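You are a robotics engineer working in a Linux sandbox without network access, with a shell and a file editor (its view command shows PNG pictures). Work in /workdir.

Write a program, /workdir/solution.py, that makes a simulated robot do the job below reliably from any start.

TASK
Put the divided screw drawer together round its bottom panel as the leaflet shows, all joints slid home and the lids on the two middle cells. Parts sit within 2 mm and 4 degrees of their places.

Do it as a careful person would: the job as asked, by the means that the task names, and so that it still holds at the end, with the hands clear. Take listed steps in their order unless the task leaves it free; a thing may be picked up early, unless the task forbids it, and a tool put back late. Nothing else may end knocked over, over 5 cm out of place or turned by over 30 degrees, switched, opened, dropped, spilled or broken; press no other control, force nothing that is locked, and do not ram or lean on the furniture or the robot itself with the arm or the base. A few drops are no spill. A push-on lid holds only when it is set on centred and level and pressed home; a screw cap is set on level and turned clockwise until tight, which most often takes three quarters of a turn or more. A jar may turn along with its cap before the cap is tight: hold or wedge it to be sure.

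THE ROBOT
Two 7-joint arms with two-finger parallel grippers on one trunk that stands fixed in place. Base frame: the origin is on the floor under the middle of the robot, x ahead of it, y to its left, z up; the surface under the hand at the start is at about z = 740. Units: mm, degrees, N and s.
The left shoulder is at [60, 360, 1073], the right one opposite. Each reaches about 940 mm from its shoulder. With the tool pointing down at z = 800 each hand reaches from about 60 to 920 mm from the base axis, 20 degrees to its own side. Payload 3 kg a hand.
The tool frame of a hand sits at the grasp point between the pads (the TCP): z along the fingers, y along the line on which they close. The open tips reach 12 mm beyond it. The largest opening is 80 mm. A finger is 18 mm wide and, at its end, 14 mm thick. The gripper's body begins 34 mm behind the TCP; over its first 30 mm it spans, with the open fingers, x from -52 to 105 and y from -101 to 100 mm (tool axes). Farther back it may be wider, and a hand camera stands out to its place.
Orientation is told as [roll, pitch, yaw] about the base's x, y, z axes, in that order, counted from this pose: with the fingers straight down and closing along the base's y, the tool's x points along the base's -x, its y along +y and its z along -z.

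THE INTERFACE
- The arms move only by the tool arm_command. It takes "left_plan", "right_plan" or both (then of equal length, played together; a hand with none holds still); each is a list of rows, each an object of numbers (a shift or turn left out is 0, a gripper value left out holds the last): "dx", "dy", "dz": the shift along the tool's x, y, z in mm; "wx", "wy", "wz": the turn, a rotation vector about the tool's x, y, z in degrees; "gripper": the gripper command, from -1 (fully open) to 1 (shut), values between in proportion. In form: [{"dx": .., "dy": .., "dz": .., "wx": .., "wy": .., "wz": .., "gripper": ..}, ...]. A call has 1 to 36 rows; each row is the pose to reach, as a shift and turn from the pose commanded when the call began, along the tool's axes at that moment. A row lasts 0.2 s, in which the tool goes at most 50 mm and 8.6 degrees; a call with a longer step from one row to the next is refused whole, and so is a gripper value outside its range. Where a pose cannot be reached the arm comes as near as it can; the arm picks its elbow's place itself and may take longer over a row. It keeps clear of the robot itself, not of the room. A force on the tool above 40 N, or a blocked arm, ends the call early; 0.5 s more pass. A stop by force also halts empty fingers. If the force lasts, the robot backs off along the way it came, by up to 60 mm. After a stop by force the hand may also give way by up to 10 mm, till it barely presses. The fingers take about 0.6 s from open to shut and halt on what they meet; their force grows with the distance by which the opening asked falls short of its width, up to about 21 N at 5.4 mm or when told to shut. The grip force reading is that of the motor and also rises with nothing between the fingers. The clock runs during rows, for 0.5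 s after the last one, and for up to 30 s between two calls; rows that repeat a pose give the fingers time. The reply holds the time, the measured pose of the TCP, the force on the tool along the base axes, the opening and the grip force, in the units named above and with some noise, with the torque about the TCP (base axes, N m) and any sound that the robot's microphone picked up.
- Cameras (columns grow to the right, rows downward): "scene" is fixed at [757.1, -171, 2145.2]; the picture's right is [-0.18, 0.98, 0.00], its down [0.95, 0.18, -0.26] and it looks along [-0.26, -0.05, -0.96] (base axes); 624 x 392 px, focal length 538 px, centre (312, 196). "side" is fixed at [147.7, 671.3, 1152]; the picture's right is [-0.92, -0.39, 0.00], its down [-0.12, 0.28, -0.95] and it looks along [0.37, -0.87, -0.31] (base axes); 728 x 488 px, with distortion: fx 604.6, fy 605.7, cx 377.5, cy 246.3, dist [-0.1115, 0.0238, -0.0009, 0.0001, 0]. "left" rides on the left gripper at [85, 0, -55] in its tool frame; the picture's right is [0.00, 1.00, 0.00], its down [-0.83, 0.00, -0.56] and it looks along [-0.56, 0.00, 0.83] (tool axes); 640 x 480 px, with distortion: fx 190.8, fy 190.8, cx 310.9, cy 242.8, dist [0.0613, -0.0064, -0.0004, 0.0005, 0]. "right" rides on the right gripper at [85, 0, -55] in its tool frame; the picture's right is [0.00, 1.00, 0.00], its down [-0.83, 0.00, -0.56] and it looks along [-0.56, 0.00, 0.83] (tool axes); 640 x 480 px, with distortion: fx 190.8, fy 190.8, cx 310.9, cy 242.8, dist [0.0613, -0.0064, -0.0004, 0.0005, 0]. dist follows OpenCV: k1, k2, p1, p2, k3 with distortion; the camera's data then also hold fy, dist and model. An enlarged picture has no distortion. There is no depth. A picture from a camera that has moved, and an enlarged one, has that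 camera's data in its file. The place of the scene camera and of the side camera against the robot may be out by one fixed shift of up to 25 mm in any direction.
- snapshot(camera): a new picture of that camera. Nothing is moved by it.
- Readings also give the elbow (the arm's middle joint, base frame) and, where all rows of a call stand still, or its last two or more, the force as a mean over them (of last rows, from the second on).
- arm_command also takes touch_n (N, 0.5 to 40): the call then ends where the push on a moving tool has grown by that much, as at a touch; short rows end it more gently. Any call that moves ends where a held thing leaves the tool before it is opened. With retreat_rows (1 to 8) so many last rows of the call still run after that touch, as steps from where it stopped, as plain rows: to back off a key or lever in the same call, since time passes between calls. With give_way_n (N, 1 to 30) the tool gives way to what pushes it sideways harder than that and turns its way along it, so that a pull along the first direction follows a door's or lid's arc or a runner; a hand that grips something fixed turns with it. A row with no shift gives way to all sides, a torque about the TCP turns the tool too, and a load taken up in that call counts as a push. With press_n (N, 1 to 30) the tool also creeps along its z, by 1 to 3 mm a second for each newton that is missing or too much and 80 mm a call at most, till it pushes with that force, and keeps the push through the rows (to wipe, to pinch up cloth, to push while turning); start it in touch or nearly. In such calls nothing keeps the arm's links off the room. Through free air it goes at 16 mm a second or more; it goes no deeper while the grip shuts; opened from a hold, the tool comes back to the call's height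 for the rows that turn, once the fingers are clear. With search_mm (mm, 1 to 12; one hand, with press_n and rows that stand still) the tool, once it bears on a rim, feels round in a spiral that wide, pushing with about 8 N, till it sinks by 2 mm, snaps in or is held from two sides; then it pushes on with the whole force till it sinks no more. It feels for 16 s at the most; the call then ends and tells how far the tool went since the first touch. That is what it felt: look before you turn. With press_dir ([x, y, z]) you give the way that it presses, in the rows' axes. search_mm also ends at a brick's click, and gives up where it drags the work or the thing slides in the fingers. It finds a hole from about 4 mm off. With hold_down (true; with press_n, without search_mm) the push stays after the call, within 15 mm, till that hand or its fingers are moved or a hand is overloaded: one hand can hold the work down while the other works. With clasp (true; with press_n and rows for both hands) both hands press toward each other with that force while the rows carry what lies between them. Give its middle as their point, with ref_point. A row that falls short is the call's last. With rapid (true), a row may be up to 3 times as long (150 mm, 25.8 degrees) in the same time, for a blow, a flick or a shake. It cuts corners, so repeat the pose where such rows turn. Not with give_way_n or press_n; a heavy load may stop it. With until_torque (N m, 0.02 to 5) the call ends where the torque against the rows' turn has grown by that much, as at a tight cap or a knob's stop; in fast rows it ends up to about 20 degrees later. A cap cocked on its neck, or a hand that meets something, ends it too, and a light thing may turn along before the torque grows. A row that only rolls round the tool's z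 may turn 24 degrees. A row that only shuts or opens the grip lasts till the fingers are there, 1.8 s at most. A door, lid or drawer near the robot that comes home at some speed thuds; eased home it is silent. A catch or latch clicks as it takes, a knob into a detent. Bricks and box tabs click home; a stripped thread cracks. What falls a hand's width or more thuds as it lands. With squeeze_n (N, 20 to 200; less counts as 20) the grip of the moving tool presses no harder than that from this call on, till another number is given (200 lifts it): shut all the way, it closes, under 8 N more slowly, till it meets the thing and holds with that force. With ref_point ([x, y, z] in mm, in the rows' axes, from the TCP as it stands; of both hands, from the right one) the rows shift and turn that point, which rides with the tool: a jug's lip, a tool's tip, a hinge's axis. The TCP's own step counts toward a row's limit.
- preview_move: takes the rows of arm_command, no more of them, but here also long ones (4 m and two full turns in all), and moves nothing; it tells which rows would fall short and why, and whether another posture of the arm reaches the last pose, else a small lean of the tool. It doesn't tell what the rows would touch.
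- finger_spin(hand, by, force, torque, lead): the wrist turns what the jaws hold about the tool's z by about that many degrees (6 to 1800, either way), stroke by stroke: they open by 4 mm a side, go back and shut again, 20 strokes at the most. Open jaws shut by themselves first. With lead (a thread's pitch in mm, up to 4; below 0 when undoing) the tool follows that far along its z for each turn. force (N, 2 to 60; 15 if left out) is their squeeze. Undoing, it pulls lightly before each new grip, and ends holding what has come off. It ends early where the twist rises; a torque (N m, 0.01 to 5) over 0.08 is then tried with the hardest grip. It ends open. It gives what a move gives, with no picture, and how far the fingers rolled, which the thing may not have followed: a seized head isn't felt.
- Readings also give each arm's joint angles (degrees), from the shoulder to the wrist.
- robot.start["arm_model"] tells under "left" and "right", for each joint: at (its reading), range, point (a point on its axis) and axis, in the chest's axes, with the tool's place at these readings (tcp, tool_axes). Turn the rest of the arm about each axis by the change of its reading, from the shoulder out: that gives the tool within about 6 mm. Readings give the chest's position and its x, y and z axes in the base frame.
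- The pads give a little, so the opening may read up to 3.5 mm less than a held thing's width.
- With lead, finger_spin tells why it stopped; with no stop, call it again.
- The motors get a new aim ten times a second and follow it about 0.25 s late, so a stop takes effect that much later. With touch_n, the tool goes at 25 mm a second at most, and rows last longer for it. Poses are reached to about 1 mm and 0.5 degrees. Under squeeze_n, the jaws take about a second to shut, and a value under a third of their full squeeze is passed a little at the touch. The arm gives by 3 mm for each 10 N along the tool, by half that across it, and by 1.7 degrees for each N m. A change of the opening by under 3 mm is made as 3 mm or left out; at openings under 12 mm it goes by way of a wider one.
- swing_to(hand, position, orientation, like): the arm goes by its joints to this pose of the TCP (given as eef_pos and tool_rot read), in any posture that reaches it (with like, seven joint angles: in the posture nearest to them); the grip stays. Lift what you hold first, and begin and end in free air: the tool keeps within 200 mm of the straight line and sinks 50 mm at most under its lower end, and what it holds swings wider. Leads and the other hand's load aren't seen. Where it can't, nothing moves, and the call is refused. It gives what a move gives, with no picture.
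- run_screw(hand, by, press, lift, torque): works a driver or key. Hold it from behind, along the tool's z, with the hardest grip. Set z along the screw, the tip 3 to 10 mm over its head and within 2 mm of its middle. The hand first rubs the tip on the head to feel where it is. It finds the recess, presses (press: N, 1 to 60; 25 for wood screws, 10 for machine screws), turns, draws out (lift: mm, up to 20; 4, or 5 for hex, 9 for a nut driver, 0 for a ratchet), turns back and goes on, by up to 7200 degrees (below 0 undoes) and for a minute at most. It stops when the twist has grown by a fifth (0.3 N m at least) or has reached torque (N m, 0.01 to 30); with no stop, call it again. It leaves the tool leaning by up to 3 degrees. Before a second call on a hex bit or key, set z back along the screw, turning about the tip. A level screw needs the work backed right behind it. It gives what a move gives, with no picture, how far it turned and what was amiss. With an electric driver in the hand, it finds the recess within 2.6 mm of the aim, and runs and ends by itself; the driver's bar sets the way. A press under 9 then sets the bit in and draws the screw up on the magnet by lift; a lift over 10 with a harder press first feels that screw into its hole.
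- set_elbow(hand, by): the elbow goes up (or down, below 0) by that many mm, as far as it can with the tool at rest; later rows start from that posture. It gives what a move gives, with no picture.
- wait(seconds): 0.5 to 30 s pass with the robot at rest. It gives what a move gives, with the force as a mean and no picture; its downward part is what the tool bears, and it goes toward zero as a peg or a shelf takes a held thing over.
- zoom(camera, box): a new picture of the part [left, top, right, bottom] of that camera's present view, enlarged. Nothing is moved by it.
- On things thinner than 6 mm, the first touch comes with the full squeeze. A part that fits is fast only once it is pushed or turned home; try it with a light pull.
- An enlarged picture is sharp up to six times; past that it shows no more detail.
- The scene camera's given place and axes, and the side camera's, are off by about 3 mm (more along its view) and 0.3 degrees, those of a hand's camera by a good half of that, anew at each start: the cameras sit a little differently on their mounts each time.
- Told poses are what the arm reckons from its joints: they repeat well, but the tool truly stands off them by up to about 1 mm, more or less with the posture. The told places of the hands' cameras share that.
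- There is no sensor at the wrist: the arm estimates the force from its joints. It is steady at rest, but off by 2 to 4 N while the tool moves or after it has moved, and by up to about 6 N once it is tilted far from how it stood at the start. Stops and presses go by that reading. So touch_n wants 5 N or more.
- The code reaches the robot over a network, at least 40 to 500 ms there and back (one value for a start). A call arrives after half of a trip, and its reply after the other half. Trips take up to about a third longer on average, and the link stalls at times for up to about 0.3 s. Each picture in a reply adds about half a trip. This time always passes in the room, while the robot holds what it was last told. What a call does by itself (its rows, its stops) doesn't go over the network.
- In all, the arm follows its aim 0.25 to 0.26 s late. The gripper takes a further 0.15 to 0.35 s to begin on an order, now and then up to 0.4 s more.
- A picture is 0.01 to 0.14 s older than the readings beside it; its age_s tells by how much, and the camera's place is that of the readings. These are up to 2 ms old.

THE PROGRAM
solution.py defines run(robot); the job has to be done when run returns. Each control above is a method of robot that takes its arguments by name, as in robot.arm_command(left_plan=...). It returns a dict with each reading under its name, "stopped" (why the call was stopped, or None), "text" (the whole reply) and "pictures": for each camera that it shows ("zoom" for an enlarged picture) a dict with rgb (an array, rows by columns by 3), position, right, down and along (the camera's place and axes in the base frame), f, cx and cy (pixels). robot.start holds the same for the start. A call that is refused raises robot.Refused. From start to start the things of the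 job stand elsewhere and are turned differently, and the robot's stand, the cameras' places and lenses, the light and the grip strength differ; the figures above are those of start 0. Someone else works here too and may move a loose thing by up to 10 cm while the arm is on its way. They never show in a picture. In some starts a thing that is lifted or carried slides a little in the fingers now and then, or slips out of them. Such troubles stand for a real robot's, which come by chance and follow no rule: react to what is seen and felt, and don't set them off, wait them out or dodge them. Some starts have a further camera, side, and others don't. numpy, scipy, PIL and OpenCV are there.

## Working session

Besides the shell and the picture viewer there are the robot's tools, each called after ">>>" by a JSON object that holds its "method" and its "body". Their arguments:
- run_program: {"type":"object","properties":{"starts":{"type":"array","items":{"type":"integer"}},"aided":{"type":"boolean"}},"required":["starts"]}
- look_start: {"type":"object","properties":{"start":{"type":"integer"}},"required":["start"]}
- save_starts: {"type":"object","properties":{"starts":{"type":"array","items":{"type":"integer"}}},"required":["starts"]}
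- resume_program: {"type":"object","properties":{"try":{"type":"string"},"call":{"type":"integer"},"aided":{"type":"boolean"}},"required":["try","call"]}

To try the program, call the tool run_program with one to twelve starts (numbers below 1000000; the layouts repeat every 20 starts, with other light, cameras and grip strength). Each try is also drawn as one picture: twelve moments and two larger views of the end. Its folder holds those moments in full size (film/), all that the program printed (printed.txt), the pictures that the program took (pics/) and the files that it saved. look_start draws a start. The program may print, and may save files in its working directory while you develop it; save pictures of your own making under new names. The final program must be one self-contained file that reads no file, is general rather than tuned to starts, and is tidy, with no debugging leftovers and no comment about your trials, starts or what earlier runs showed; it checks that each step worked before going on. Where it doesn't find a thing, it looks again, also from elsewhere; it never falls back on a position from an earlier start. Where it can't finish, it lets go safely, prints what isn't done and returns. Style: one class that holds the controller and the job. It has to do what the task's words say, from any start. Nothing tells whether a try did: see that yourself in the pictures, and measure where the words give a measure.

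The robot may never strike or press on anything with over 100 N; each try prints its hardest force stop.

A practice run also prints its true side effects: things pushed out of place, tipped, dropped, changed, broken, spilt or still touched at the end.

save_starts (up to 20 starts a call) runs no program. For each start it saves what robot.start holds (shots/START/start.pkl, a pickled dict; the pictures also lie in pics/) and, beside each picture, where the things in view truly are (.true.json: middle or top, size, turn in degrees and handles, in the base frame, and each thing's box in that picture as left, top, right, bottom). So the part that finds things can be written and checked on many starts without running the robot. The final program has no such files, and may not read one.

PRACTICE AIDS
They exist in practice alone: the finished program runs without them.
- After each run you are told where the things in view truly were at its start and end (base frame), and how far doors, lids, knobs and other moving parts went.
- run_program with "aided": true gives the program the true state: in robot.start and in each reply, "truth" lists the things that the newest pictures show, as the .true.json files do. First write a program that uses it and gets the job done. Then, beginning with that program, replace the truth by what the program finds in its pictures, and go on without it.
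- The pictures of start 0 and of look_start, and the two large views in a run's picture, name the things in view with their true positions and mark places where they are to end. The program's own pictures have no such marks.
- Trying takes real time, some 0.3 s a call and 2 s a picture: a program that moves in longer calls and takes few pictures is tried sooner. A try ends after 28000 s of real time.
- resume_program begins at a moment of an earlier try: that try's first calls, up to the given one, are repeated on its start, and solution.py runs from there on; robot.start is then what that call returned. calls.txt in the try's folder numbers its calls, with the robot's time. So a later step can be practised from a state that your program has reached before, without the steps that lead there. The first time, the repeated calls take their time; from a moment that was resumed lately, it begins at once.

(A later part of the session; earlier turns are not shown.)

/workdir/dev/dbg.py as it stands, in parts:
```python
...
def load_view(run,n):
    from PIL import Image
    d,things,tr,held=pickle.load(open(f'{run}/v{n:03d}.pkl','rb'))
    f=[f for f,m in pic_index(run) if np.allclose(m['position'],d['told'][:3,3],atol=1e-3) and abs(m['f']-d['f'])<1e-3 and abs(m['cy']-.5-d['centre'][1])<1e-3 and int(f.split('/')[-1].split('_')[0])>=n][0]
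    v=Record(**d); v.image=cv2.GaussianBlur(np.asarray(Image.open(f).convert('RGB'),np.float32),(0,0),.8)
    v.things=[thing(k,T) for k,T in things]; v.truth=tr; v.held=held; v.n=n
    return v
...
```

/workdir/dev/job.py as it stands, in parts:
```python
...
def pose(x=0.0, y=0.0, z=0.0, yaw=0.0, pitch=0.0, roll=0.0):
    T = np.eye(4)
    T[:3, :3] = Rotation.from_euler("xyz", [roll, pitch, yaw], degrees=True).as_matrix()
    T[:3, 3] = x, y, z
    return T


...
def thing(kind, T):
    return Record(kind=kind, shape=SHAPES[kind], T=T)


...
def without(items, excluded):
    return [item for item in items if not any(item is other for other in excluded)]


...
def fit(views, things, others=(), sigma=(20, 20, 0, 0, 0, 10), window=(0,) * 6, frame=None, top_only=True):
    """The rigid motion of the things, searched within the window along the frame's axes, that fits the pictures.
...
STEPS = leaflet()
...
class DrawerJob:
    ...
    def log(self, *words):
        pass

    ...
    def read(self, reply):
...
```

```bash
cd /workdir && cat dev/key.sh dev/fin.sh dev/brief.sh dev/t6.py; cat dev/dbg.py; grep -E '^(=====|TROUBLE|NOTE|    [a-z])' runs/024_start26/log.txt | cut -c1-110 | head -120
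```

```text
#!/bin/bash
# key lines of a log
grep -E "^(=====|ENTRY|DOWN|DRAWN|TROUBLE|inward|NOTE|aligned)|strain" $1/log.txt | sed -E 's/target \([^)]*\) //; s/ +/ /g; s/-0\. /0 /g; s/ 0\. / 0 /g' | awk '/^=====/{printf "\n%s:",$0;next}{printf " %s;",$0}' | sed -E 's/===== //; s/(ENTRY|DOWN) [a-z 0-9]+\[/\1 [/g; s/strain 0.00;//g'; echo
#!/bin/bash
# last measurement of the drawer
tac $1/log.txt | grep -m1 -B12 -E "^     ?panel" | tac | grep -E "^    " | sed -E 's/ +/ /g; s/short divider /s/; s/long divider /l/; s/ side//; s/\[ /[/; s/ \]/]/' | tr -d '\n'; echo
#!/bin/bash
# brief log: drop moves without stops
grep -vE "^   #[0-9]+ view" $1/log.txt | sed -E 's/ T \[[^]]*\]//; s/: the force on the tool changed.*/ TOUCH/; s/ sd \[.*//; s/ +/ /g; s/-0\. /0 /g; s/ 0\. / 0 /g' | cut -c1-190
from dbg import *
run=sys.argv[1]; ns=[int(a) for a in sys.argv[2:]]
ims=[]
for n in ns:
    v=load_view(run,n)
    ths=v.things
    near=[t for t in ths if np.linalg.norm(t.T[:2,3]-v.tool[:2,3])<200]
    if v.held:
        for t in near:
            if t.kind==v.held[1] and np.linalg.norm(t.T[:3,3]-(v.tool@v.held[2])[:3,3])<60: t.T=v.tool@v.held[2]
    im=overlay(v,[] if '-' in __import__('os').environ.get('O','') else near,k=1.5 if 0 else 2,top_only=False)
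    cv2.putText(im,str(n),(10,40),0,1.3,(0,255,255),2)
    ims.append(im)
sheet(ims,2,'/workdir/pics/a.png',900)
import numpy as np, cv2, pickle, json, sys
sys.path.insert(0,'/workdir/dev')
import job as J
from job import *
KIND={'drawer bottom panel':'panel','walnut drawer front':'front','drawer back':'back','dovetailed drawer side':'side','short divider':'short','long divider':'long','walnut cell lid':'lid','four-slot stand':'stand4','five-slot stand':'stand5'}
def truth_things(tr):
    return [thing(KIND[t['name']],pose(*t['centre'],t['yaw'])) for t in tr if t['name'] in KIND]
def tool_of(r,h):
    a=r[h+'_tool_rot']; return pose(*r[h+'_eef_pos'],a[2],a[1],a[0])@DOWN
def start_views(s):
    st=pickle.load(open(f'/workdir/shots/{s}/start.pkl','rb'))
    return [make_view(st['pictures'][h],h,tool_of(st,h),80) for h in ('left','right')]
def overlay(view,things,others=(),k=2,top_only=True,gamma=.7,crop=None):
    im=(255*(np.clip(view.image,0,255)/255)**gamma).astype(np.uint8)
    im=cv2.resize(im,None,fx=k,fy=k,interpolation=cv2.INTER_CUBIC)[...,::-1].copy()
    e=trace([view],things,others,2,top_only) if things else None
    if e is not None:
        w=e.width; t=(e.strength*np.exp(-.5*(e.offset/w[:,None])**2)).sum(1)
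        for (u,v),g in zip((project(view,e.points)+.5)*k,t):
            cv2.circle(im,(int(u*16-8),int(v*16-8)),8,(255,255,0) if g>.08 else (0,0,255),-1,cv2.LINE_AA,4)
    return im
def sheet(ims,cols,out,w=None):
    if w: ims=[cv2.resize(i,(w,w*i.shape[0]//i.shape[1]),interpolation=cv2.INTER_AREA) for i in ims]
    H=max(i.shape[0] for i in ims); W=max(i.shape[1] for i in ims)
    S=np.zeros((H*((len(ims)+cols-1)//cols),W*cols,3),np.uint8)
    for n,i in enumerate(ims): S[n//cols*H:n//cols*H+i.shape[0],n%cols*W:n%cols*W+i.shape[1]]=i if i.ndim==3 else i[...,None]
    cv2.imwrite(out,S)
def fmt(T): return '(%.2f %.2f %.2f | y%.2f p%.2f r%.2f)'%(*T[:3,3],*Rotation.from_matrix(T[:3,:3]).as_euler('xyz',degrees=True)[::-1])
np.set_printoptions(precision=2,suppress=True,linewidth=200)
import glob
def load_view(run,n):
    from PIL import Image
    d,things,tr,held=pickle.load(open(f'{run}/v{n:03d}.pkl','rb'))
    f=[f for f,m in pic_index(run) if np.allclose(m['position'],d['told'][:3,3],atol=1e-3) and abs(m['f']-d['f'])<1e-3 and abs(m['cy']-.5-d['centre'][1])<1e-3 and int(f.split('/')[-1].split('_')[0])>=n][0]
    v=Record(**d); v.image=cv2.GaussianBlur(np.asarray(Image.open(f).convert('RGB'),np.float32),(0,0),.8)
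    v.things=[thing(k,T) for k,T in things]; v.truth=tr; v.held=held; v.n=n
    return v
def view_numbers(run): return sorted(int(f.split('/v')[-1][:-4]) for f in glob.glob(f'{run}/v*.pkl'))

import functools
@functools.lru_cache(None)
def pic_index(run): return [(f,json.load(open(f[:-3]+'json'))) for f in sorted(glob.glob(f'{run}/pics/*.png'),key=lambda f:int(f.split('/')[-1].split('_')[0]))]
===== front
    panel [0. 0. 0. 0. 0. 0.]
    front [ 1.04  0.44  0.64  1.04 -0.16  0.08]
===== left side
    panel [-0.  0.  0. -0.  0.  0.]
    front [-0.44  0.33  0.07 -0.44 -0.78  0.06]
    left side [-0.22 -0.14 -0.16 -0.22 -0.89  0.03]
===== right side
    panel [ 0. -0.  0.  0. -0.  0.]
    front [ 0.97  0.68  1.2   0.97 -0.    0.68]
    left side [-0.36  1.13  0.67 -0.37  0.29  0.11]
    right side [-0.41 -2.2  -1.75 -0.41 -2.32 -1.66]
TROUBLE it does not sit in its place
===== right side
    panel [ 0. -0.  0.  0.  0.  0.]
    front [ 2.93  0.36  0.53  2.93 -0.82 -0.48]
    left side [-0.13  3.14 -0.38 -0.13  3.01 -0.4 ]
    right side [ 0.17 -3.29 -1.43  0.17 -2.99 -0.57]
TROUBLE it does not sit in its place
===== right side
    panel [-0. -0. -0. -0.  0. -0.]
    front [ 2.68  0.29  0.22  2.68 -0.01 -0.64]
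    left side [-0.27  2.6  -0.91 -0.27  2.43 -1.11]
    right side [-0.09 -2.59 -0.45 -0.09 -2.38 -0.05]
TROUBLE it does not sit in its place
===== right side
    panel [ 0. -0.  0.  0. -0.  0.]
    front [ 1.58  0.89  0.46  1.57  0.23 -0.39]
    left side [0.26 2.23 0.78 0.26 2.41 1.26]
    right side [ 0.74 -1.56 -0.17  0.74 -1.25  0.09]
===== back
    panel unseen
    front [-0.04 -0.02  0.48 -0.04 -0.26 -0.62]
    left side [ 0.43 -0.83 -1.24  0.43 -1.16 -1.09]
    right side [ 0.5  -0.29 -1.22  0.5  -0.45 -1.07]
    back [-0.24 -0.67 -0.1  -0.24  0.32 -0.18]
===== short divider 1
    panel unseen
    front [-0.27 -0.01  1.39 -0.27 -0.05  0.88]
    left side [ 0.81 -0.18 -0.35  0.81 -0.47  0.25]
    right side [-0.24  0.17 -0.25 -0.24 -0.37 -1.48]
    back [-0.03 -1.55 -1.75 -0.04 -0.22 -1.2 ]
    short divider 1 [-0.    0.28  1.61 -0.    0.5   1.99]
NOTE press short divider 1
    panel unseen
    front [-0.06  0.21  0.45 -0.06 -0.06  0.02]
    left side [ 0.39 -0.01  0.06  0.39 -0.41  0.5 ]
    right side [ 0.08  0.15 -0.38  0.08 -0.   -0.9 ]
    back [ 0.14 -0.94 -0.7   0.14  0.17  0.33]
    short divider 1 [ 0.04  0.4  -0.38  0.04  0.16 -0.06]
===== short divider 2
    panel unseen
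    front [-0.21  0.41  1.02 -0.21 -0.01  0.54]
    left side [ 0.28 -0.67 -0.08  0.28 -1.02  0.4 ]
    right side [-0.08 -0.76 -1.32 -0.08 -0.99 -2.04]
    back [ 0.43 -0.88 -0.63  0.42  0.45  0.75]
    short divider 1 [ 0.16  0.47 -2.18  0.16  0.38 -1.98]
    short divider 2 [ 0.09 -0.35 -2.53  0.09 -0.08 -2.57]
TROUBLE it does not sit in its place
===== short divider 2
TROUBLE it does not go into its joints
===== short divider 2
TROUBLE it does not go into its joints
===== short divider 2
TROUBLE it does not go into its joints
===== short divider 2
TROUBLE it does not go into its joints
===== short divider 2
TROUBLE it does not go into its joints
```

```bash
cd /workdir && grep -n -B22 -m1 "^TROUBLE it does not sit" runs/024_start26/log.txt | cut -c1-200; grep -E '^(=====|TROUBLE|NOTE|    [a-z])' runs/024_start10/log.txt | cut -c1-110 | tail -40; grep mount runs/024_start*/log.txt | cut -c1-300
```

```text
368-DRAWN [-0.19 -0.25  0.56 -0.19 -0.31  0.02]
369-   #162 arm_c l t247 [581.9, -28.8, 801.3] [0.2, 13.1, -127.7] F [-0.3, 1.6, 0.8] T [-0.26, -0.01, 0.01] g 21.8    
370-miss [-0.12 -0.1  -0.25 -0.36 -0.03 -0.1 ]
371-   #163 arm_c l t248 [582.2, -28.5, 841.3] [0.2, 13.0, -127.7] F [1.2, 1.2, 1.0] T [-0.39, 0.09, 0.03] g 21.8    
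372-miss [ 0.32 -0.03 -0.1  -0.31 -0.13 -0.09]
373-   #164 arm_c l t250 [582.1, -28.4, 914.7] [0.1, 13.0, -127.7] F [0.5, 1.6, 1.0] T [-0.33, -0.1, 0.05] g 21.8    
374-miss [ 0.17 -0.14  0.35 -0.18 -0.11 -0.08]
375-   #165 arm_c l t253 [460.0, -16.1, 960.2] [0.1, -0.1, -37.4] F [0.4, 2.4, 2.0] T [-0.36, -0.03, -0.02] g 80.1    
376-miss [-0.13  0.01 -0.2  -0.1  -0.1  -0.11]
377-   #166 view left f323
378-   #167 arm_c l t254 [589.9, 22.6, 960.2] [-0.1, 0.1, -37.7] F [-0.4, 1.3, 1.2] T [-0.33, 0.0, 0.06] g 80.1    
379-miss [ 0.4  -0.19 -0.2   0.1   0.1   0.19]
380-   #168 view left f318
381-fit ['panel', 'front', 'side', 'side'] sup 0.85 m0.85 n2027 step [-0.46 -0.07 -0.   -0.    0.   -0.05] sd [0.03 0.02 0.   0.   0.   0.02]
382-fit ['panel'] sup 0.92 m0.90 n275 step [-1.08 -0.13  0.    0.    0.   -0.05] sd [0.47 0.05 0.   0.   0.   0.05]
383-fit ['front'] sup 0.83 m0.78 n828 step [0.32 0.42 0.94 0.   0.12 0.03] sd [0.08 0.05 0.11 0.   0.09 0.04]
384-fit ['side'] sup 0.92 m0.91 n305 step [ 0.06  0.15  0.39 -0.    0.19 -0.08] sd [0.19 0.08 0.4  0.   0.32 0.07]
385-fit ['side'] sup 0.88 m0.85 n602 step [ 0.08 -0.8  -1.7  -0.   -0.03  0.17] sd [0.13 0.13 0.18 0.   0.2  0.15]
386-    panel [ 0. -0.  0.  0. -0.  0.]
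387-    front [ 0.97  0.68  1.2   0.97 -0.    0.68]
388-    left side [-0.36  1.13  0.67 -0.37  0.29  0.11]
389-    right side [-0.41 -2.2  -1.75 -0.41 -2.32 -1.66]
390:TROUBLE it does not sit in its place
    short divider 1 [-0.1  -0.1  -1.72 -0.1   0.15 -2.59]
    short divider 2 [-0.02  0.09 -1.63 -0.02  0.01 -2.59]
    short divider 3 [ 0.12  0.08 -1.19  0.12 -0.1  -1.84]
    long divider 1 [ 0.06 -0.12 -2.35  0.06  0.5  -1.79]
TROUBLE it does not sit in its place
===== long divider 1
    panel unseen
    front [ 0.16 -0.6  -3.1   0.16 -1.22 -1.91]
    left side [-0.12 -0.26 -2.51 -0.12 -0.33 -2.59]
    right side [ 0.63 -0.07 -0.45  0.63  0.21 -0.05]
    back [ 0.07 -0.55 -1.4   0.07 -0.26 -2.27]
    short divider 1 [-0.06  0.11 -1.76 -0.06  0.48 -2.38]
    short divider 2 [-0.03  0.18 -1.52 -0.03  0.47 -2.04]
    short divider 3 [-0.03  0.19 -1.15 -0.03  0.43 -1.41]
    long divider 1 [ 0.06 -0.28 -3.47  0.06 -0.29 -2.95]
TROUBLE it does not sit in its place
===== long divider 1
    panel unseen
    front [ 0.26 -0.53 -3.16  0.26 -1.01 -1.98]
    left side [ 0.14 -0.39 -2.63  0.14 -0.62 -2.96]
    right side [ 0.72 -0.23 -0.85  0.72  0.06 -0.42]
    back [ 0.1  -0.74 -1.28  0.1  -0.35 -2.25]
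    short divider 1 [-0.1  -0.32 -2.24 -0.1   0.16 -2.53]
    short divider 2 [-0.06 -0.36 -1.84 -0.06 -0.02 -2.26]
    short divider 3 [-0.01 -0.4  -1.28 -0.01 -0.16 -1.79]
    long divider 1 [ 0.03 -0.54 -3.33  0.03 -0.07 -3.02]
TROUBLE it does not sit in its place
===== long divider 1
    panel unseen
    front [ 0.3  -0.35 -2.89  0.3  -0.91 -1.69]
    left side [ 0.38 -0.26 -2.35  0.37 -0.55 -2.5 ]
    right side [ 0.85 -0.06 -0.7   0.85  0.33 -0.62]
    back [ 0.06 -0.8  -1.4   0.06 -0.39 -2.31]
    short divider 1 [-0.09  0.25 -2.16 -0.09  0.67 -2.37]
    short divider 2 [ 0.01  0.25 -1.98  0.01  0.57 -2.35]
    short divider 3 [ 0.1   0.19 -1.54  0.1   0.42 -1.99]
    long divider 1 [ 0.02 -0.75 -3.12  0.02  0.18 -2.9 ]
TROUBLE it does not sit in its place
===== long divider 1
TROUBLE it does not go into its joints
runs/024_start10/log.txt:mount left sup 0.93 m0.93 n2341 step [ 0.   -0.01 -0.    0.   -0.   -0.   -0.    0.02  0.01  0.    0.    0.  ] sd [0.03 0.03 0.   0.   0.   0.03 0.11 0.18 0.06 0.04 0.02 0.02] [-0.78  0.39  2.21 -0.08  0.02 -0.15]
runs/024_start10/log.txt:mount right sup 0.92 m0.92 n2333 step [ 0.  0. -0.  0. -0.  0. -0. -0. -0. -0.  0.  0.] sd [0.03 0.03 0.   0.   0.   0.02 0.11 0.17 0.05 0.03 0.02 0.02] [ 0.57  1.15 -1.09  0.42  0.16  0.24]
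runs/024_start2/log.txt:mount left sup 0.92 m0.92 n2375 step [ 0.  0.  0. -0.  0. -0. -0.  0.  0.  0.  0.  0.] sd [0.03 0.03 0.   0.   0.   0.02 0.09 0.14 0.04 0.03 0.02 0.01] [-0.62 -1.39  3.29  0.07  0.06 -0.12]
runs/024_start2/log.txt:mount right sup 0.93 m0.93 n2369 step [-0.   -0.   -0.   -0.    0.   -0.   -0.    0.01  0.    0.    0.    0.  ] sd [0.03 0.03 0.   0.   0.   0.02 0.12 0.15 0.05 0.03 0.02 0.02] [-0.06 -1.61  0.62 -0.13  0.   -0.2 ]
runs/024_start20/log.txt:mount left sup 0.93 m0.93 n2630 step [-0.    0.   -0.    0.    0.    0.   -0.01 -0.01 -0.   -0.    0.   -0.  ] sd [0.03 0.03 0.   0.   0.   0.02 0.11 0.18 0.06 0.04 0.02 0.02] [-1.79 -0.04 -4.01  0.26 -0.03  0.26]
runs/024_start20/log.txt:mount right sup 0.93 m0.93 n2630 step [ 0. -0.  0. -0.  0. -0.  0. -0. -0. -0. -0.  0.] sd [0.03 0.03 0.   0.   0.   0.02 0.11 0.17 0.05 0.03 0.02 0.02] [-0.02 -2.01 -0.63  0.01  0.36  0.07]
runs/024_start23/log.txt:mount left sup 0.92 m0.92 n2629 step [ 0. -0.  0.  0.  0.  0. -0.  0.  0.  0.  0. -0.] sd [0.04 0.04 0.   0.   0.   0.02 0.1  0.12 0.04 0.02 0.02 0.02] [-1.1   1.08 -0.21  0.1   0.08  0.15]
runs/024_start23/log.txt:mount right sup 0.93 m0.93 n2638 step [-0.    0.   -0.   -0.    0.   -0.   -0.01  0.02  0.01  0.    0.    0.  ] sd [0.03 0.02 0.   0.   0.   0.02 0.11 0.14 0.04 0.03 0.02 0.02] [ 0.68 -1.4   0.63  0.03  0.03 -0.18]
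runs/024_start25/log.txt:mount left sup 0.93 m0.93 n2637 step [-0.   -0.    0.   -0.   -0.   -0.    0.   -0.01 -0.   -0.   -0.    0.  ] sd [0.03 0.03 0.   0.   0.   0.02 0.1  0.16 0.05 0.03 0.02 0.01] [-0.62  0.85 -0.65  0.21 -0.01 -0.01]
runs/024_start25/log.txt:mount right sup 0.93 m0.93 n2639 step [ 0.    0.   -0.   -0.   -0.   -0.   -0.01  0.    0.    0.    0.    0.  ] sd [0.03 0.02 0.   0.   0.   0.02 0.1  0.13 0.04 0.03 0.02 0.02] [ 0.67 -1.13  1.25  0.05  0.    0.04]
runs/024_start26/log.txt:mount left sup 0.90 m0.90 n2639 step [-0.02 -0.04  0.    0.   -0.    0.    0.01  0.12  0.05  0.02  0.    0.  ] sd [0.03 0.02 0.   0.   0.   0.02 0.1  0.13 0.04 0.03 0.02 0.02] [-0.28  1.44  4.92  0.32  0.05 -0.2 ]
runs/024_start26/log.txt:mount right sup 0.93 m0.93 n2638 step [-0.   -0.    0.   -0.   -0.    0.    0.    0.01  0.    0.   -0.    0.  ] sd [0.03 0.03 0.   0.   0.   0.02 0.09 0.15 0.04 0.03 0.02 0.01] [-0.63  0.51  4.17  0.25 -0.25  0.02]
```

```bash
cd /workdir/dev && export OMP_NUM_THREADS=1 && python t6.py ../runs/024_start26 166 168; grep -n "view" ../runs/024_start10/log.txt | tail -60 | tr '\n' ' '; grep -n "TROUBLE" ../runs/024_start10/log.txt
```

```text
1575:   #642 view right f343 1576:   #643 view right f450 1604:   #654 view right f343 1605:   #655 view right f450 1611:   #657 view right f343 1612:   #658 view right f450 1620:   #661 view right f343 1621:   #662 view right f450 1651:   #674 view right f343 1652:   #675 view right f450 1658:   #677 view right f343 1659:   #678 view right f450 1667:   #681 view right f343 1668:   #682 view right f450 1676:   #685 view right f343 1677:   #686 view right f450 1685:   #689 view right f343 1686:   #690 view right f450 1700:   #694 view right f343 1701:   #695 view right f450 1707:   #697 view right f343 1708: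   #698 view right f450 1716:   #701 view right f343 1717:   #702 view right f450 1725:   #705 view right f343 1726:   #706 view right f450 1740:   #710 view right f343 1741:   #711 view right f450 1747:   #713 view right f343 1748:   #714 view right f450 1756:   #717 view right f343 1757:   #718 view right f450 1777:   #725 view right f343 1778:   #726 view right f450 1784:   #728 view right f343 1785:   #729 view right f450 1793:   #732 view right f343 1794:   #733 view right f450 1816:   #741 view right f343 1817:   #742 view right f450 1823:   #744 view right f343 1824:   #745 view right f450 1832:   #748 view right f343 1833:   #749 view right f450 1845:   #752 view right f343 1846:   #753 view right f450 1852:   #755 view right f343 1853:   #756 view right f450 1861:   #759 view right f343 1862:   #760 view right f450 1870:   #763 view right f343 1871:   #764 view right f450 1879:   #767 view right f343 1880:   #768 view right f450 1888:   #771 view right f343 1889:   #772 view right f450 1913:   #781 view right f343 1914:   #782 view right f450 1927:   #787 view right f343 1928:   #788 view right f450 948:TROUBLE it does not sit in its place
1158:TROUBLE it does not sit in its place
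1274:TROUBLE it does not sit in its place
1399:TROUBLE it does not sit in its place
1520:TROUBLE it does not sit in its place
1920:TROUBLE it does not go into its joints
```

View /workdir/pics/a.png

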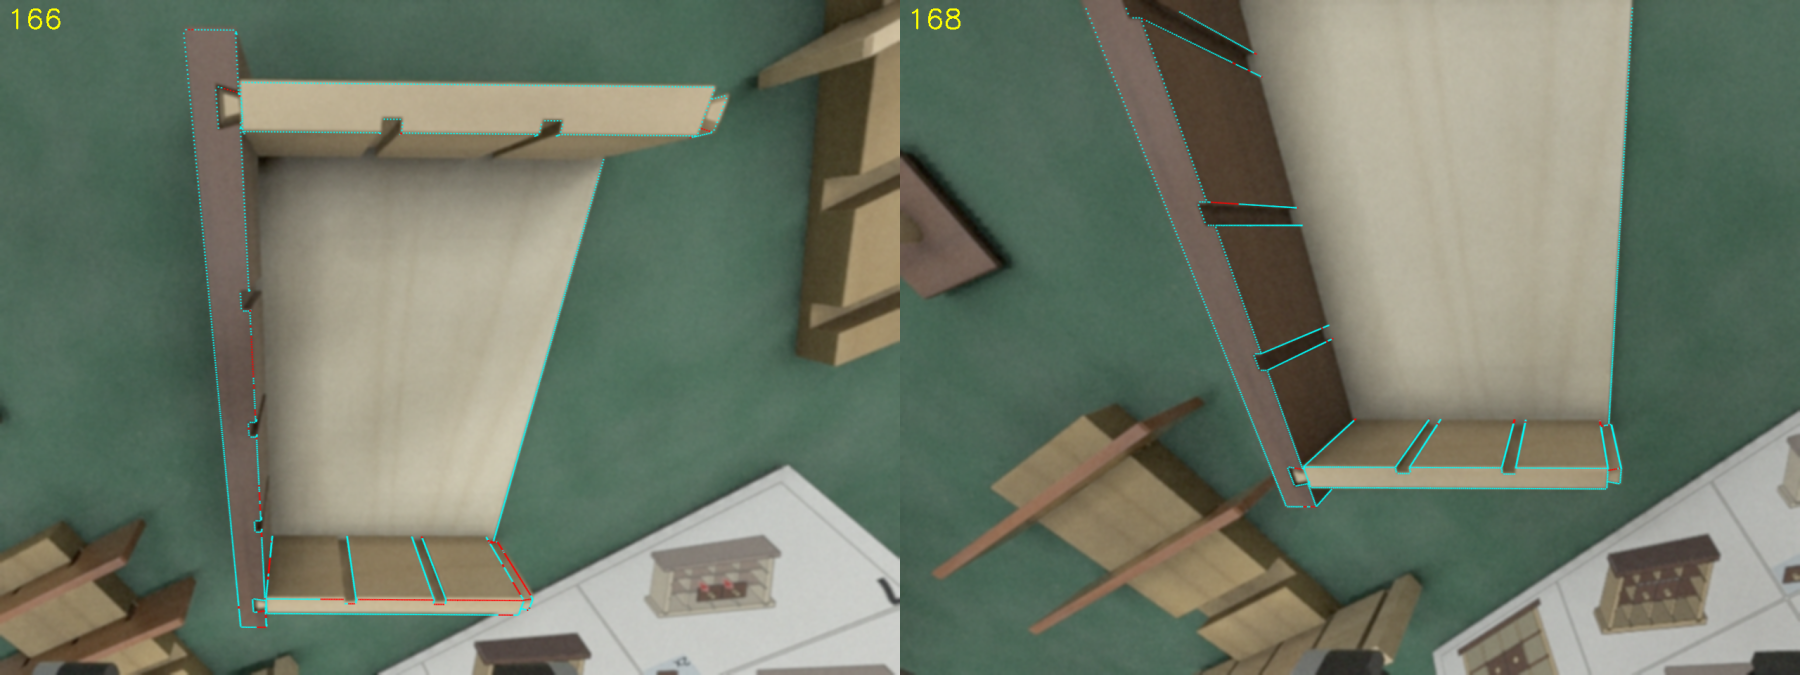

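```bash
cd /workdir/dev && export OMP_NUM_THREADS=1 && cat > t17.py <<'EOF'
from dbg import *
run=sys.argv[1]
v=load_view(run,int(sys.argv[2]))
for t in v.truth:
    print({k:t[k] for k in t if k not in ('box',)})
EOF
python t17.py ../runs/024_start26 166 | cut -c1-220; ls ../runs/024_start26; cat ../runs/024_start2/printed.txt
```

```text
{'name': 'drawer bottom panel', 'centre': [489.0, 31.0, 743.0], 'size': [215.0, 162.0, 6.0], 'yaw': -38.0, 'tilt': 0, 'foot_top_z': [740.0, 746.0]}
{'name': 'walnut drawer front', 'centre': [438.0, -36.0, 776.0], 'size': [254.0, 16.0, 72.0], 'yaw': -38.0, 'tilt': 0, 'foot_top_z': [740.0, 812.0]}
{'name': 'drawer back', 'centre': [616.0, -286.0, 784.0], 'size': [254.0, 16.0, 72.0], 'yaw': 81.0, 'tilt': 0, 'foot_top_z': [748.0, 820.0]}
{'name': 'dovetailed drawer side', 'centre': [403.0, 97.0, 776.0], 'size': [166.0, 12.0, 72.0], 'yaw': -128.0, 'tilt': 0, 'foot_top_z': [740.0, 812.0]}
{'name': 'long divider', 'centre': [445.0, -258.0, 771.0], 'size': [212.0, 6.0, 46.0], 'yaw': -99.0, 'tilt': 0, 'foot_top_z': [748.0, 794.0]}
{'name': 'walnut cell lid', 'centre': [298.0, 114.0, 752.0], 'size': [52.0, 52.0, 25.0], 'yaw': -84.0, 'tilt': 0, 'foot_top_z': [740.0, 765.0]}
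{'name': 'dovetailed drawer side', 'centre': [576.0, -36.0, 776.0], 'size': [166.0, 12.0, 72.0], 'yaw': 52.0, 'tilt': 0, 'foot_top_z': [740.0, 812.0]}
{'name': 'long divider', 'centre': [502.0, -267.0, 771.0], 'size': [212.0, 6.0, 46.0], 'yaw': -99.0, 'tilt': 0, 'foot_top_z': [748.0, 794.0]}
{'name': 'walnut cell lid', 'centre': [330.0, -183.0, 752.0], 'size': [52.0, 52.0, 25.0], 'yaw': -111.0, 'tilt': 0, 'foot_top_z': [740.0, 765.0]}
{'name': 'short divider', 'centre': [370.0, 313.0, 771.0], 'size': [159.0, 6.0, 46.0], 'yaw': -100.0, 'tilt': 0, 'foot_top_z': [748.0, 794.0]}
{'name': 'short divider', 'centre': [427.0, 303.0, 771.0], 'size': [159.0, 6.0, 46.0], 'yaw': -100.0, 'tilt': 0, 'foot_top_z': [748.0, 794.0]}
{'name': 'short divider', 'centre': [484.0, 293.0, 771.0], 'size': [159.0, 6.0, 46.0], 'yaw': -100.0, 'tilt': 0, 'foot_top_z': [748.0, 794.0]}
{'name': 'four-slot stand', 'centre': [530.0, -272.0, 752.0], 'size': [100.0, 224.0, 24.0], 'yaw': -99.0, 'tilt': 0, 'foot_top_z': [740.0, 764.0]}
{'name': 'screw drawer leaflet', 'centre': [791.0, 0.0, 873.0], 'size': [420.0, 193.0, 265.0], 'yaw': -87.0, 'tilt': 0, 'foot_top_z': [740.0, 1005.0]}
{'name': 'five-slot stand', 'centre': [484.0, 294.0, 752.0], 'size': [100.0, 282.0, 24.0], 'yaw': -100.0, 'tilt': 0, 'foot_top_z': [740.0, 764.0]}
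{'name': 'twin-grooved rail', 'centre': [390.0, -950.0, 803.0], 'size': [46.0, 20.0, 110.0], 'yaw': -90.0, 'tilt': 0, 'foot_top_z': [748.0, 858.0]}
calls.txt
film
film.png
log.txt
pics
printed.txt
solution.py
v003.pkl
v005.pkl
v008.pkl
v010.pkl
v013.pkl
v015.pkl
v017.pkl
v019.pkl
v021.pkl
v025.pkl
v027.pkl
v029.pkl
v031.pkl
v033.pkl
v036.pkl
v044.pkl
v045.pkl
v047.pkl
v048.pkl
v055.pkl
v056.pkl
v064.pkl
v066.pkl
v071.pkl
v079.pkl
v080.pkl
v082.pkl
v083.pkl
v095.pkl
v096.pkl
v100.pkl
v1002.pkl
v1003.pkl
v1006.pkl
v1007.pkl
v101.pkl
v1010.pkl
v1011.pkl
v1014.pkl
v1015.pkl
v1023.pkl
v1024.pkl
v1027.pkl
v1028.pkl
v1040.pkl
v1041.pkl
v1044.pkl
v1045.pkl
v1061.pkl
v1062.pkl
v1064.pkl
v1065.pkl
v1068.pkl
v1069.pkl
v1072.pkl
v1073.pkl
v1076.pkl
v1077.pkl
v1081.pkl
v1083.pkl
v1086.pkl
v1088.pkl
v1093.pkl
v1094.pkl
v1096.pkl
v1097.pkl
v110.pkl
v1104.pkl
v1105.pkl
v1107.pkl
v1108.pkl
v1111.pkl
v1112.pkl
v1115.pkl
v1116.pkl
v1119.pkl
v112.pkl
v1120.pkl
v1123.pkl
v1124.pkl
v1139.pkl
v1140.pkl
v1143.pkl
v1144.pkl
v1149.pkl
v115.pkl
v1150.pkl
v1153.pkl
v1154.pkl
v1158.pkl
v1159.pkl
v1161.pkl
v1162.pkl
v1165.pkl
v1166.pkl
v1169.pkl
v1170.pkl
v1173.pkl
v1174.pkl
v1177.pkl
v1178.pkl
v1185.pkl
v1186.pkl
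v1188.pkl
v1189.pkl
v1192.pkl
v1193.pkl
v1196.pkl
v1197.pkl
v1200.pkl
v1201.pkl
v1204.pkl
v1205.pkl
v1216.pkl
v1217.pkl
v1220.pkl
v1221.pkl
v1227.pkl
v1228.pkl
v123.pkl
v1231.pkl
v1232.pkl
v124.pkl
v1243.pkl
v1244.pkl
v1246.pkl
v1247.pkl
v1250.pkl
v1251.pkl
v1254.pkl
v1255.pkl
v1258.pkl
v1259.pkl
v126.pkl
v1263.pkl
v1265.pkl
v1268.pkl
v127.pkl
v1270.pkl
v1275.pkl
v1276.pkl
v1278.pkl
v1279.pkl
v1289.pkl
v1290.pkl
v1292.pkl
v1293.pkl
v1296.pkl
v1297.pkl
v1300.pkl
v1301.pkl
v1304.pkl
v1305.pkl
v1308.pkl
v1309.pkl
v131.pkl
v1318.pkl
v1319.pkl
v132.pkl
v1321.pkl
v1322.pkl
v1325.pkl
v1326.pkl
v1329.pkl
v1330.pkl
v1333.pkl
v1334.pkl
v1337.pkl
v1338.pkl
v1347.pkl
v1348.pkl
v135.pkl
v1351.pkl
v1352.pkl
v1358.pkl
v1359.pkl
v136.pkl
v1361.pkl
v1362.pkl
v1365.pkl
v1366.pkl
v1369.pkl
v1370.pkl
v1373.pkl
v1374.pkl
v1377.pkl
v1378.pkl
v1385.pkl
v1386.pkl
v1388.pkl
v1389.pkl
v1392.pkl
v1393.pkl
v1396.pkl
v1397.pkl
v1400.pkl
v1401.pkl
v1404.pkl
v1405.pkl
v141.pkl
v1416.pkl
v1417.pkl
v142.pkl
v1420.pkl
v1421.pkl
v1425.pkl
v1426.pkl
v1428.pkl
v1429.pkl
v1432.pkl
v1433.pkl
v1436.pkl
v1437.pkl
v1440.pkl
v1441.pkl
v1444.pkl
v1445.pkl
v145.pkl
v1455.pkl
v1456.pkl
v1458.pkl
v1459.pkl
v146.pkl
v1462.pkl
v1463.pkl
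v1466.pkl
v1467.pkl
v1470.pkl
v1471.pkl
v1476.pkl
v1477.pkl
v153.pkl
v154.pkl
v158.pkl
v159.pkl
v166.pkl
v168.pkl
v170.pkl
v172.pkl
v175.pkl
v177.pkl
v180.pkl
v188.pkl
v189.pkl
v191.pkl
v192.pkl
v200.pkl
v201.pkl
v204.pkl
v205.pkl
v213.pkl
v215.pkl
v219.pkl
v221.pkl
v224.pkl
v226.pkl
v229.pkl
v237.pkl
v238.pkl
v240.pkl
v241.pkl
v255.pkl
v256.pkl
v259.pkl
v260.pkl
v268.pkl
v270.pkl
v274.pkl
v276.pkl
v279.pkl
v281.pkl
v284.pkl
v292.pkl
v293.pkl
v295.pkl
v296.pkl
v305.pkl
v306.pkl
v309.pkl
v310.pkl
v317.pkl
v319.pkl
v322.pkl
v330.pkl
v331.pkl
v333.pkl
v334.pkl
v339.pkl
v340.pkl
v344.pkl
v345.pkl
v353.pkl
v355.pkl
v361.pkl
v369.pkl
v370.pkl
v372.pkl
v373.pkl
v377.pkl
v378.pkl
v384.pkl
v386.pkl
v392.pkl
v394.pkl
v398.pkl
v406.pkl
v407.pkl
v409.pkl
v410.pkl
v416.pkl
v417.pkl
v423.pkl
v425.pkl
v427.pkl
v429.pkl
v432.pkl
v434.pkl
v439.pkl
v447.pkl
v448.pkl
v450.pkl
v451.pkl
v463.pkl
v464.pkl
v466.pkl
v467.pkl
v470.pkl
v471.pkl
v474.pkl
v475.pkl
v478.pkl
v479.pkl
v482.pkl
v483.pkl
v495.pkl
v496.pkl
v498.pkl
v499.pkl
v502.pkl
v503.pkl
v506.pkl
v507.pkl
v510.pkl
v511.pkl
v514.pkl
v515.pkl
v528.pkl
v529.pkl
v531.pkl
v532.pkl
v535.pkl
v536.pkl
v539.pkl
v540.pkl
v543.pkl
v544.pkl
v547.pkl
v548.pkl
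v553.pkl
v554.pkl
v556.pkl
v557.pkl
v560.pkl
v561.pkl
v564.pkl
v565.pkl
v568.pkl
v569.pkl
v572.pkl
v573.pkl
v579.pkl
v580.pkl
v582.pkl
v583.pkl
v586.pkl
v587.pkl
v590.pkl
v591.pkl
v594.pkl
v595.pkl
v598.pkl
v599.pkl
v604.pkl
v605.pkl
v607.pkl
v608.pkl
v611.pkl
v612.pkl
v615.pkl
v616.pkl
v619.pkl
v620.pkl
v623.pkl
v624.pkl
v630.pkl
v631.pkl
v633.pkl
v634.pkl
v637.pkl
v638.pkl
v641.pkl
v642.pkl
v645.pkl
v646.pkl
v649.pkl
v650.pkl
v658.pkl
v659.pkl
v661.pkl
v662.pkl
v665.pkl
v666.pkl
v669.pkl
v670.pkl
v673.pkl
v674.pkl
v678.pkl
v680.pkl
v683.pkl
v685.pkl
v690.pkl
v691.pkl
v693.pkl
v694.pkl
v699.pkl
v700.pkl
v702.pkl
v703.pkl
v706.pkl
v707.pkl
v710.pkl
v711.pkl
v714.pkl
v715.pkl
v718.pkl
v719.pkl
v728.pkl
v729.pkl
v731.pkl
v732.pkl
v735.pkl
v736.pkl
v739.pkl
v740.pkl
v743.pkl
v744.pkl
v747.pkl
v748.pkl
v758.pkl
v759.pkl
v762.pkl
v763.pkl
v771.pkl
v772.pkl
v774.pkl
v775.pkl
v778.pkl
v779.pkl
v782.pkl
v783.pkl
v786.pkl
v787.pkl
v790.pkl
v791.pkl
v803.pkl
v804.pkl
v806.pkl
v807.pkl
v810.pkl
v811.pkl
v814.pkl
v815.pkl
v818.pkl
v819.pkl
v822.pkl
v823.pkl
v830.pkl
v831.pkl
v834.pkl
v835.pkl
v842.pkl
v843.pkl
v846.pkl
v847.pkl
v855.pkl
v856.pkl
v858.pkl
v859.pkl
v862.pkl
v863.pkl
v866.pkl
v867.pkl
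v870.pkl
v871.pkl
v875.pkl
v877.pkl
v880.pkl
v882.pkl
v887.pkl
v888.pkl
v890.pkl
v891.pkl
v899.pkl
v900.pkl
v902.pkl
v903.pkl
v906.pkl
v907.pkl
v910.pkl
v911.pkl
v914.pkl
v915.pkl
v918.pkl
v919.pkl
v931.pkl
v932.pkl
v934.pkl
v935.pkl
v938.pkl
v939.pkl
v942.pkl
v943.pkl
v946.pkl
v947.pkl
v950.pkl
v951.pkl
v957.pkl
v958.pkl
v961.pkl
v962.pkl
v969.pkl
v970.pkl
v972.pkl
v973.pkl
v976.pkl
v977.pkl
v980.pkl
v981.pkl
v984.pkl
v985.pkl
v988.pkl
v989.pkl
v995.pkl
v996.pkl
v998.pkl
v999.pkl
front: stopped in row 1 (right hand): the force on the tool passed its limit at 40 N (the readings are from after the stop); the commanded pose is now the measured one
The drawer is put together.
```

```bash
cd /workdir/dev && export OMP_NUM_THREADS=1 && cat > t18.py <<'EOF'
from dbg import *
import re
def drawer_views(run):
    L=open(run+'/log.txt').read().split('\n'); out=[]; last=[]
    for i,l in enumerate(L):
        m=re.match(r'   #(\d+) view',l)
        if m: last=(last+[int(m[1])])[-2:]
        if l.startswith('    panel'):
            k=0
            while L[i+k].startswith('    '): k+=1
            out.append((tuple(last),k))
    return out
def built_of(v,k):
    P=[t for t in v.things if t.kind=='panel'][0]; b={'panel':P}
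    for st in STEPS[:k-1]:
        b[st.name]=min([t for t in v.things if t.kind==st.kind],key=lambda t:np.linalg.norm((t.T-P.T@st.place)[:3,3]))
    return b
if __name__=='__main__':
  run=sys.argv[1]
  for ns,k in drawer_views(run)[3:int(sys.argv[2])]:
    vs=[load_view(run,n) for n in ns]
    b=built_of(vs[0],k); parts=list(b.values()); oth=without(vs[0].things,parts)
    s=''
    for v in vs:
        # rigid 6 dof in the camera frame
        r=fit([v],parts,oth,window=(3,3,0,0,0,1.5)); ps=[thing(t.kind,r.motion@t.T) for t in parts]
        fr=r.motion@parts[0].T
        r2=fit([v],ps,oth,sigma=(5,5,5,1,1,1),frame=fr@pose(z=69),top_only=False)
        s+=' | %s sup %.2f %s %s'%(v.hand[0],r2.support,r.step[:2],r2.step)
    print(ns,k,s)
EOF
python t18.py ../runs/024_start10 12; python t18.py ../runs/024_start26 10;  python t18.py ../runs/024_start20 12
```

```text
(260, 262) 5  | r sup 0.88 [0.99 0.35] [-0.13 -0.51 -1.34  0.33 -0.24  0.07] | r sup 0.83 [ 1.59 -1.07] [-0.82  1.26 -1.29 -0.32 -0.43 -0.23]
(294, 296) 6  | l sup 0.88 [0.29 0.09] [ 0.09 -0.25  0.57  0.15  0.24  0.01] | l sup 0.89 [ 0.52 -0.37] [ 0.17  0.24  1.06 -0.    0.2  -0.02]
(326, 328) 7  | l sup 0.86 [-0.12 -0.2 ] [ 0.11 -0.18 -0.17  0.35  0.24  0.05] | l sup 0.88 [-0.53 -0.31] [ 0.08  0.21 -0.1  -0.34  0.1   0.  ]
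(360, 362) 8  | r sup 0.86 [-0.46 -0.5 ] [-0.69 -0.01 -0.86 -0.3  -0.68  0.18] | r sup 0.86 [-0.78 -0.93] [-0.37 -0.03 -0.57  0.41 -0.6  -0.04]
(393, 395) 9  | r sup 0.87 [0.61 1.09] [-0.32 -0.28 -1.46 -0.15 -0.38  0.08] | r sup 0.85 [ 0.12 -0.31] [-0.22  0.04 -1.17  0.47 -0.36 -0.03]
(477, 479) 9  | r sup 0.86 [1.16 0.19] [-1.24 -0.71 -3.09 -0.2  -0.24  0.47] | r sup 0.85 [ 0.35 -0.68] [-0.22  0.52 -2.61  0.25 -0.56  0.2 ]
(520, 522) 9  | r sup 0.86 [0.31 1.15] [-0.41 -0.25 -1.02  0.12 -0.61  0.05] | r sup 0.82 [-0.09 -0.05] [-0.2   0.14 -1.66  0.64 -0.41 -0.07]
(568, 570) 9  | r sup 0.87 [1.84 0.9 ] [-1.05 -0.64 -2.32  0.04 -0.13  0.01] | r sup 0.85 [ 1.08 -0.43] [-0.17  0.45 -1.49 -0.1  -0.18  0.06]
(614, 616) 9  | r sup 0.86 [0.65 0.78] [-0.24 -0.47 -1.84  0.18 -0.35  0.06] | r sup 0.85 [ 0.19 -0.59] [-0.04  0.64 -2.52  0.45 -0.37 -0.05]
(213, 215) 4  | r sup 0.86 [ 0.03 -0.37] [-0.23 -0.   -0.7   0.39 -0.18 -0.04] | r sup 0.87 [-0.35  0.1 ] [ 0.72 -0.23 -0.93  0.31  0.43  0.11]
(268, 270) 4  | r sup 0.87 [-0.05 -0.3 ] [-0.13  0.06 -1.09 -0.09  0.05 -0.01] | r sup 0.88 [-0.3  -0.22] [ 0.4   0.17 -0.51 -0.03  0.25  0.12]
(317, 319) 4  | r sup 0.89 [-0.37 -0.43] [-0.17  0.01  0.15 -0.12 -0.15  0.04] | r sup 0.88 [-0.05 -0.92] [ 0.1   0.21 -0.58  0.01 -0.05  0.08]
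(353, 355) 5  | r sup 0.88 [ 1.57 -0.08] [ 0.24 -0.06  0.59 -0.06  0.14  0.  ] | r sup 0.88 [0.72 0.28] [-0.22 -0.34  0.82 -0.02 -0.05 -0.04]
(384, 386) 6  | l sup 0.84 [-0.28  0.03] [ 0.16  0.09 -1.06  0.32  0.23  0.06] | l sup 0.87 [-1.26  0.47] [ 0.01  0.28  1.08 -0.36  0.14 -0.03]
(392, 394) 6  | l sup 0.85 [ 0.18 -0.16] [ 0.11  0.31 -0.47 -0.26  0.24  0.06] | l sup 0.87 [ 0.2  -0.19] [ 0.09  0.08 -0.67 -0.32  0.12  0.03]
(423, 425) 7  | l sup 0.85 [-0.43  0.38] [ 0.07  0.11 -0.22 -0.09  0.13  0.02] | l sup 0.87 [0.41 0.14] [-0.13  0.11 -0.15 -0.22 -0.28  0.06]
(208, 210) 5  | r sup 0.88 [-0.29  0.28] [ 0.29 -0.03 -0.15  0.07  0.23  0.  ] | r sup 0.88 [0.22 0.07] [ 0.03 -0.13 -0.09  0.2   0.06 -0.03]
(238, 240) 6  | r sup 0.89 [-0.21  0.12] [ 0.06 -0.09 -0.59  0.01  0.04 -0.01] | r sup 0.87 [-0.22  0.63] [-0.26 -0.39 -1.21 -0.08  0.15  0.01]
(270, 272) 7  | r sup 0.88 [0.02 0.29] [-0.02 -0.02  0.05  0.02 -0.   -0.01] | r sup 0.88 [0.09 0.13] [ 0.14 -0.14 -0.26  0.12  0.28 -0.08]
(300, 302) 8  | r sup 0.88 [-0.1   0.42] [-0.08  0.01  0.06  0.01 -0.12  0.02] | r sup 0.87 [-0.25  0.14] [-0.03 -0.09 -0.04  0.15 -0.01 -0.  ]
(345, 347) 9  | r sup 0.86 [0.47 0.03] [ 0.05 -0.07 -0.19  0.26 -0.04  0.05] | r sup 0.88 [0.97 0.23] [ 0.06 -0.09 -0.27  0.05  0.19 -0.04]
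(400, 402) 10  | r sup 0.85 [0.41 0.1 ] [ 0.04 -0.12 -0.54  0.06 -0.12  0.02] | r sup 0.87 [0.45 0.16] [-0.06 -0.04 -0.25  0.02 -0.   -0.  ]
(428, 430) 11  | r sup 0.87 [-0.09  0.  ] [ 0.01 -0.09 -0.27  0.13 -0.07  0.01] | r sup 0.87 [-0.04 -0.02] [ 0.1  -0.11 -0.18  0.18  0.21 -0.03]
(461, 463) 12  | r sup 0.87 [-0.25 -0.16] [-0.04 -0.07 -0.25  0.08 -0.15  0.03] | r sup 0.86 [ 0.16 -0.38] [ 0.05 -0.11 -0.1   0.19  0.11 -0.03]
(465, 467) 12  | r sup 0.86 [-0.07 -0.06] [ 0.11 -0.15 -0.67  0.08 -0.06  0.01] | r sup 0.86 [-0.02  0.02] [-0.05 -0.07 -0.42  0.01  0.05 -0.01]
```

```bash
cd /workdir && grep -l "left the tool" runs/*/log.txt; for f in $(grep -l "left the tool" runs/*/log.txt); do echo == $f; grep -B4 "left the tool" $f | grep "#" | sed -E 's/ T \[[^]]*\]//' | cut -c1-190; done
```

```text
runs/016_start15/log.txt
runs/024_start23/log.txt
== runs/016_start15/log.txt
   #50 arm_c r t113 [603.6, -226.3, 773.3] [0.2, 0.0, 53.0] F [0.2, -0.2, 0.0] g 70.3    
   #51 arm_c r t115 [603.1, -226.9, 753.1] [0.2, 0.0, 53.0] F [-0.3, 0.5, -0.2] g 70.3    
   #52 arm_c r t119 [603.2, -226.9, 753.5] [0.2, 0.2, 52.8] F [-0.9, -2.6, -0.2] g 0.0 {'squeeze_n': 20} stopped in row 1 (right hand): the held thing left the tool; the commanded pose is no
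== runs/024_start23/log.txt
   #105 arm_c r t264 [720.3, 66.9, 809.6] [0.1, 0.2, 84.9] F [0.6, -0.5, 1.4] g 11.8    
   #106 arm_c r t266 [720.0, 66.9, 833.6] [0.0, 0.2, 84.9] F [-1.2, -0.2, -2.4] g 11.8    
   #107 arm_c r t267 [720.2, 67.0, 900.0] [0.1, 0.2, 84.9] F [0.4, 0.1, 1.5] g 0.0  stopped in row 5 (right hand): the held thing left the tool; the commanded pose is now the measured   
```

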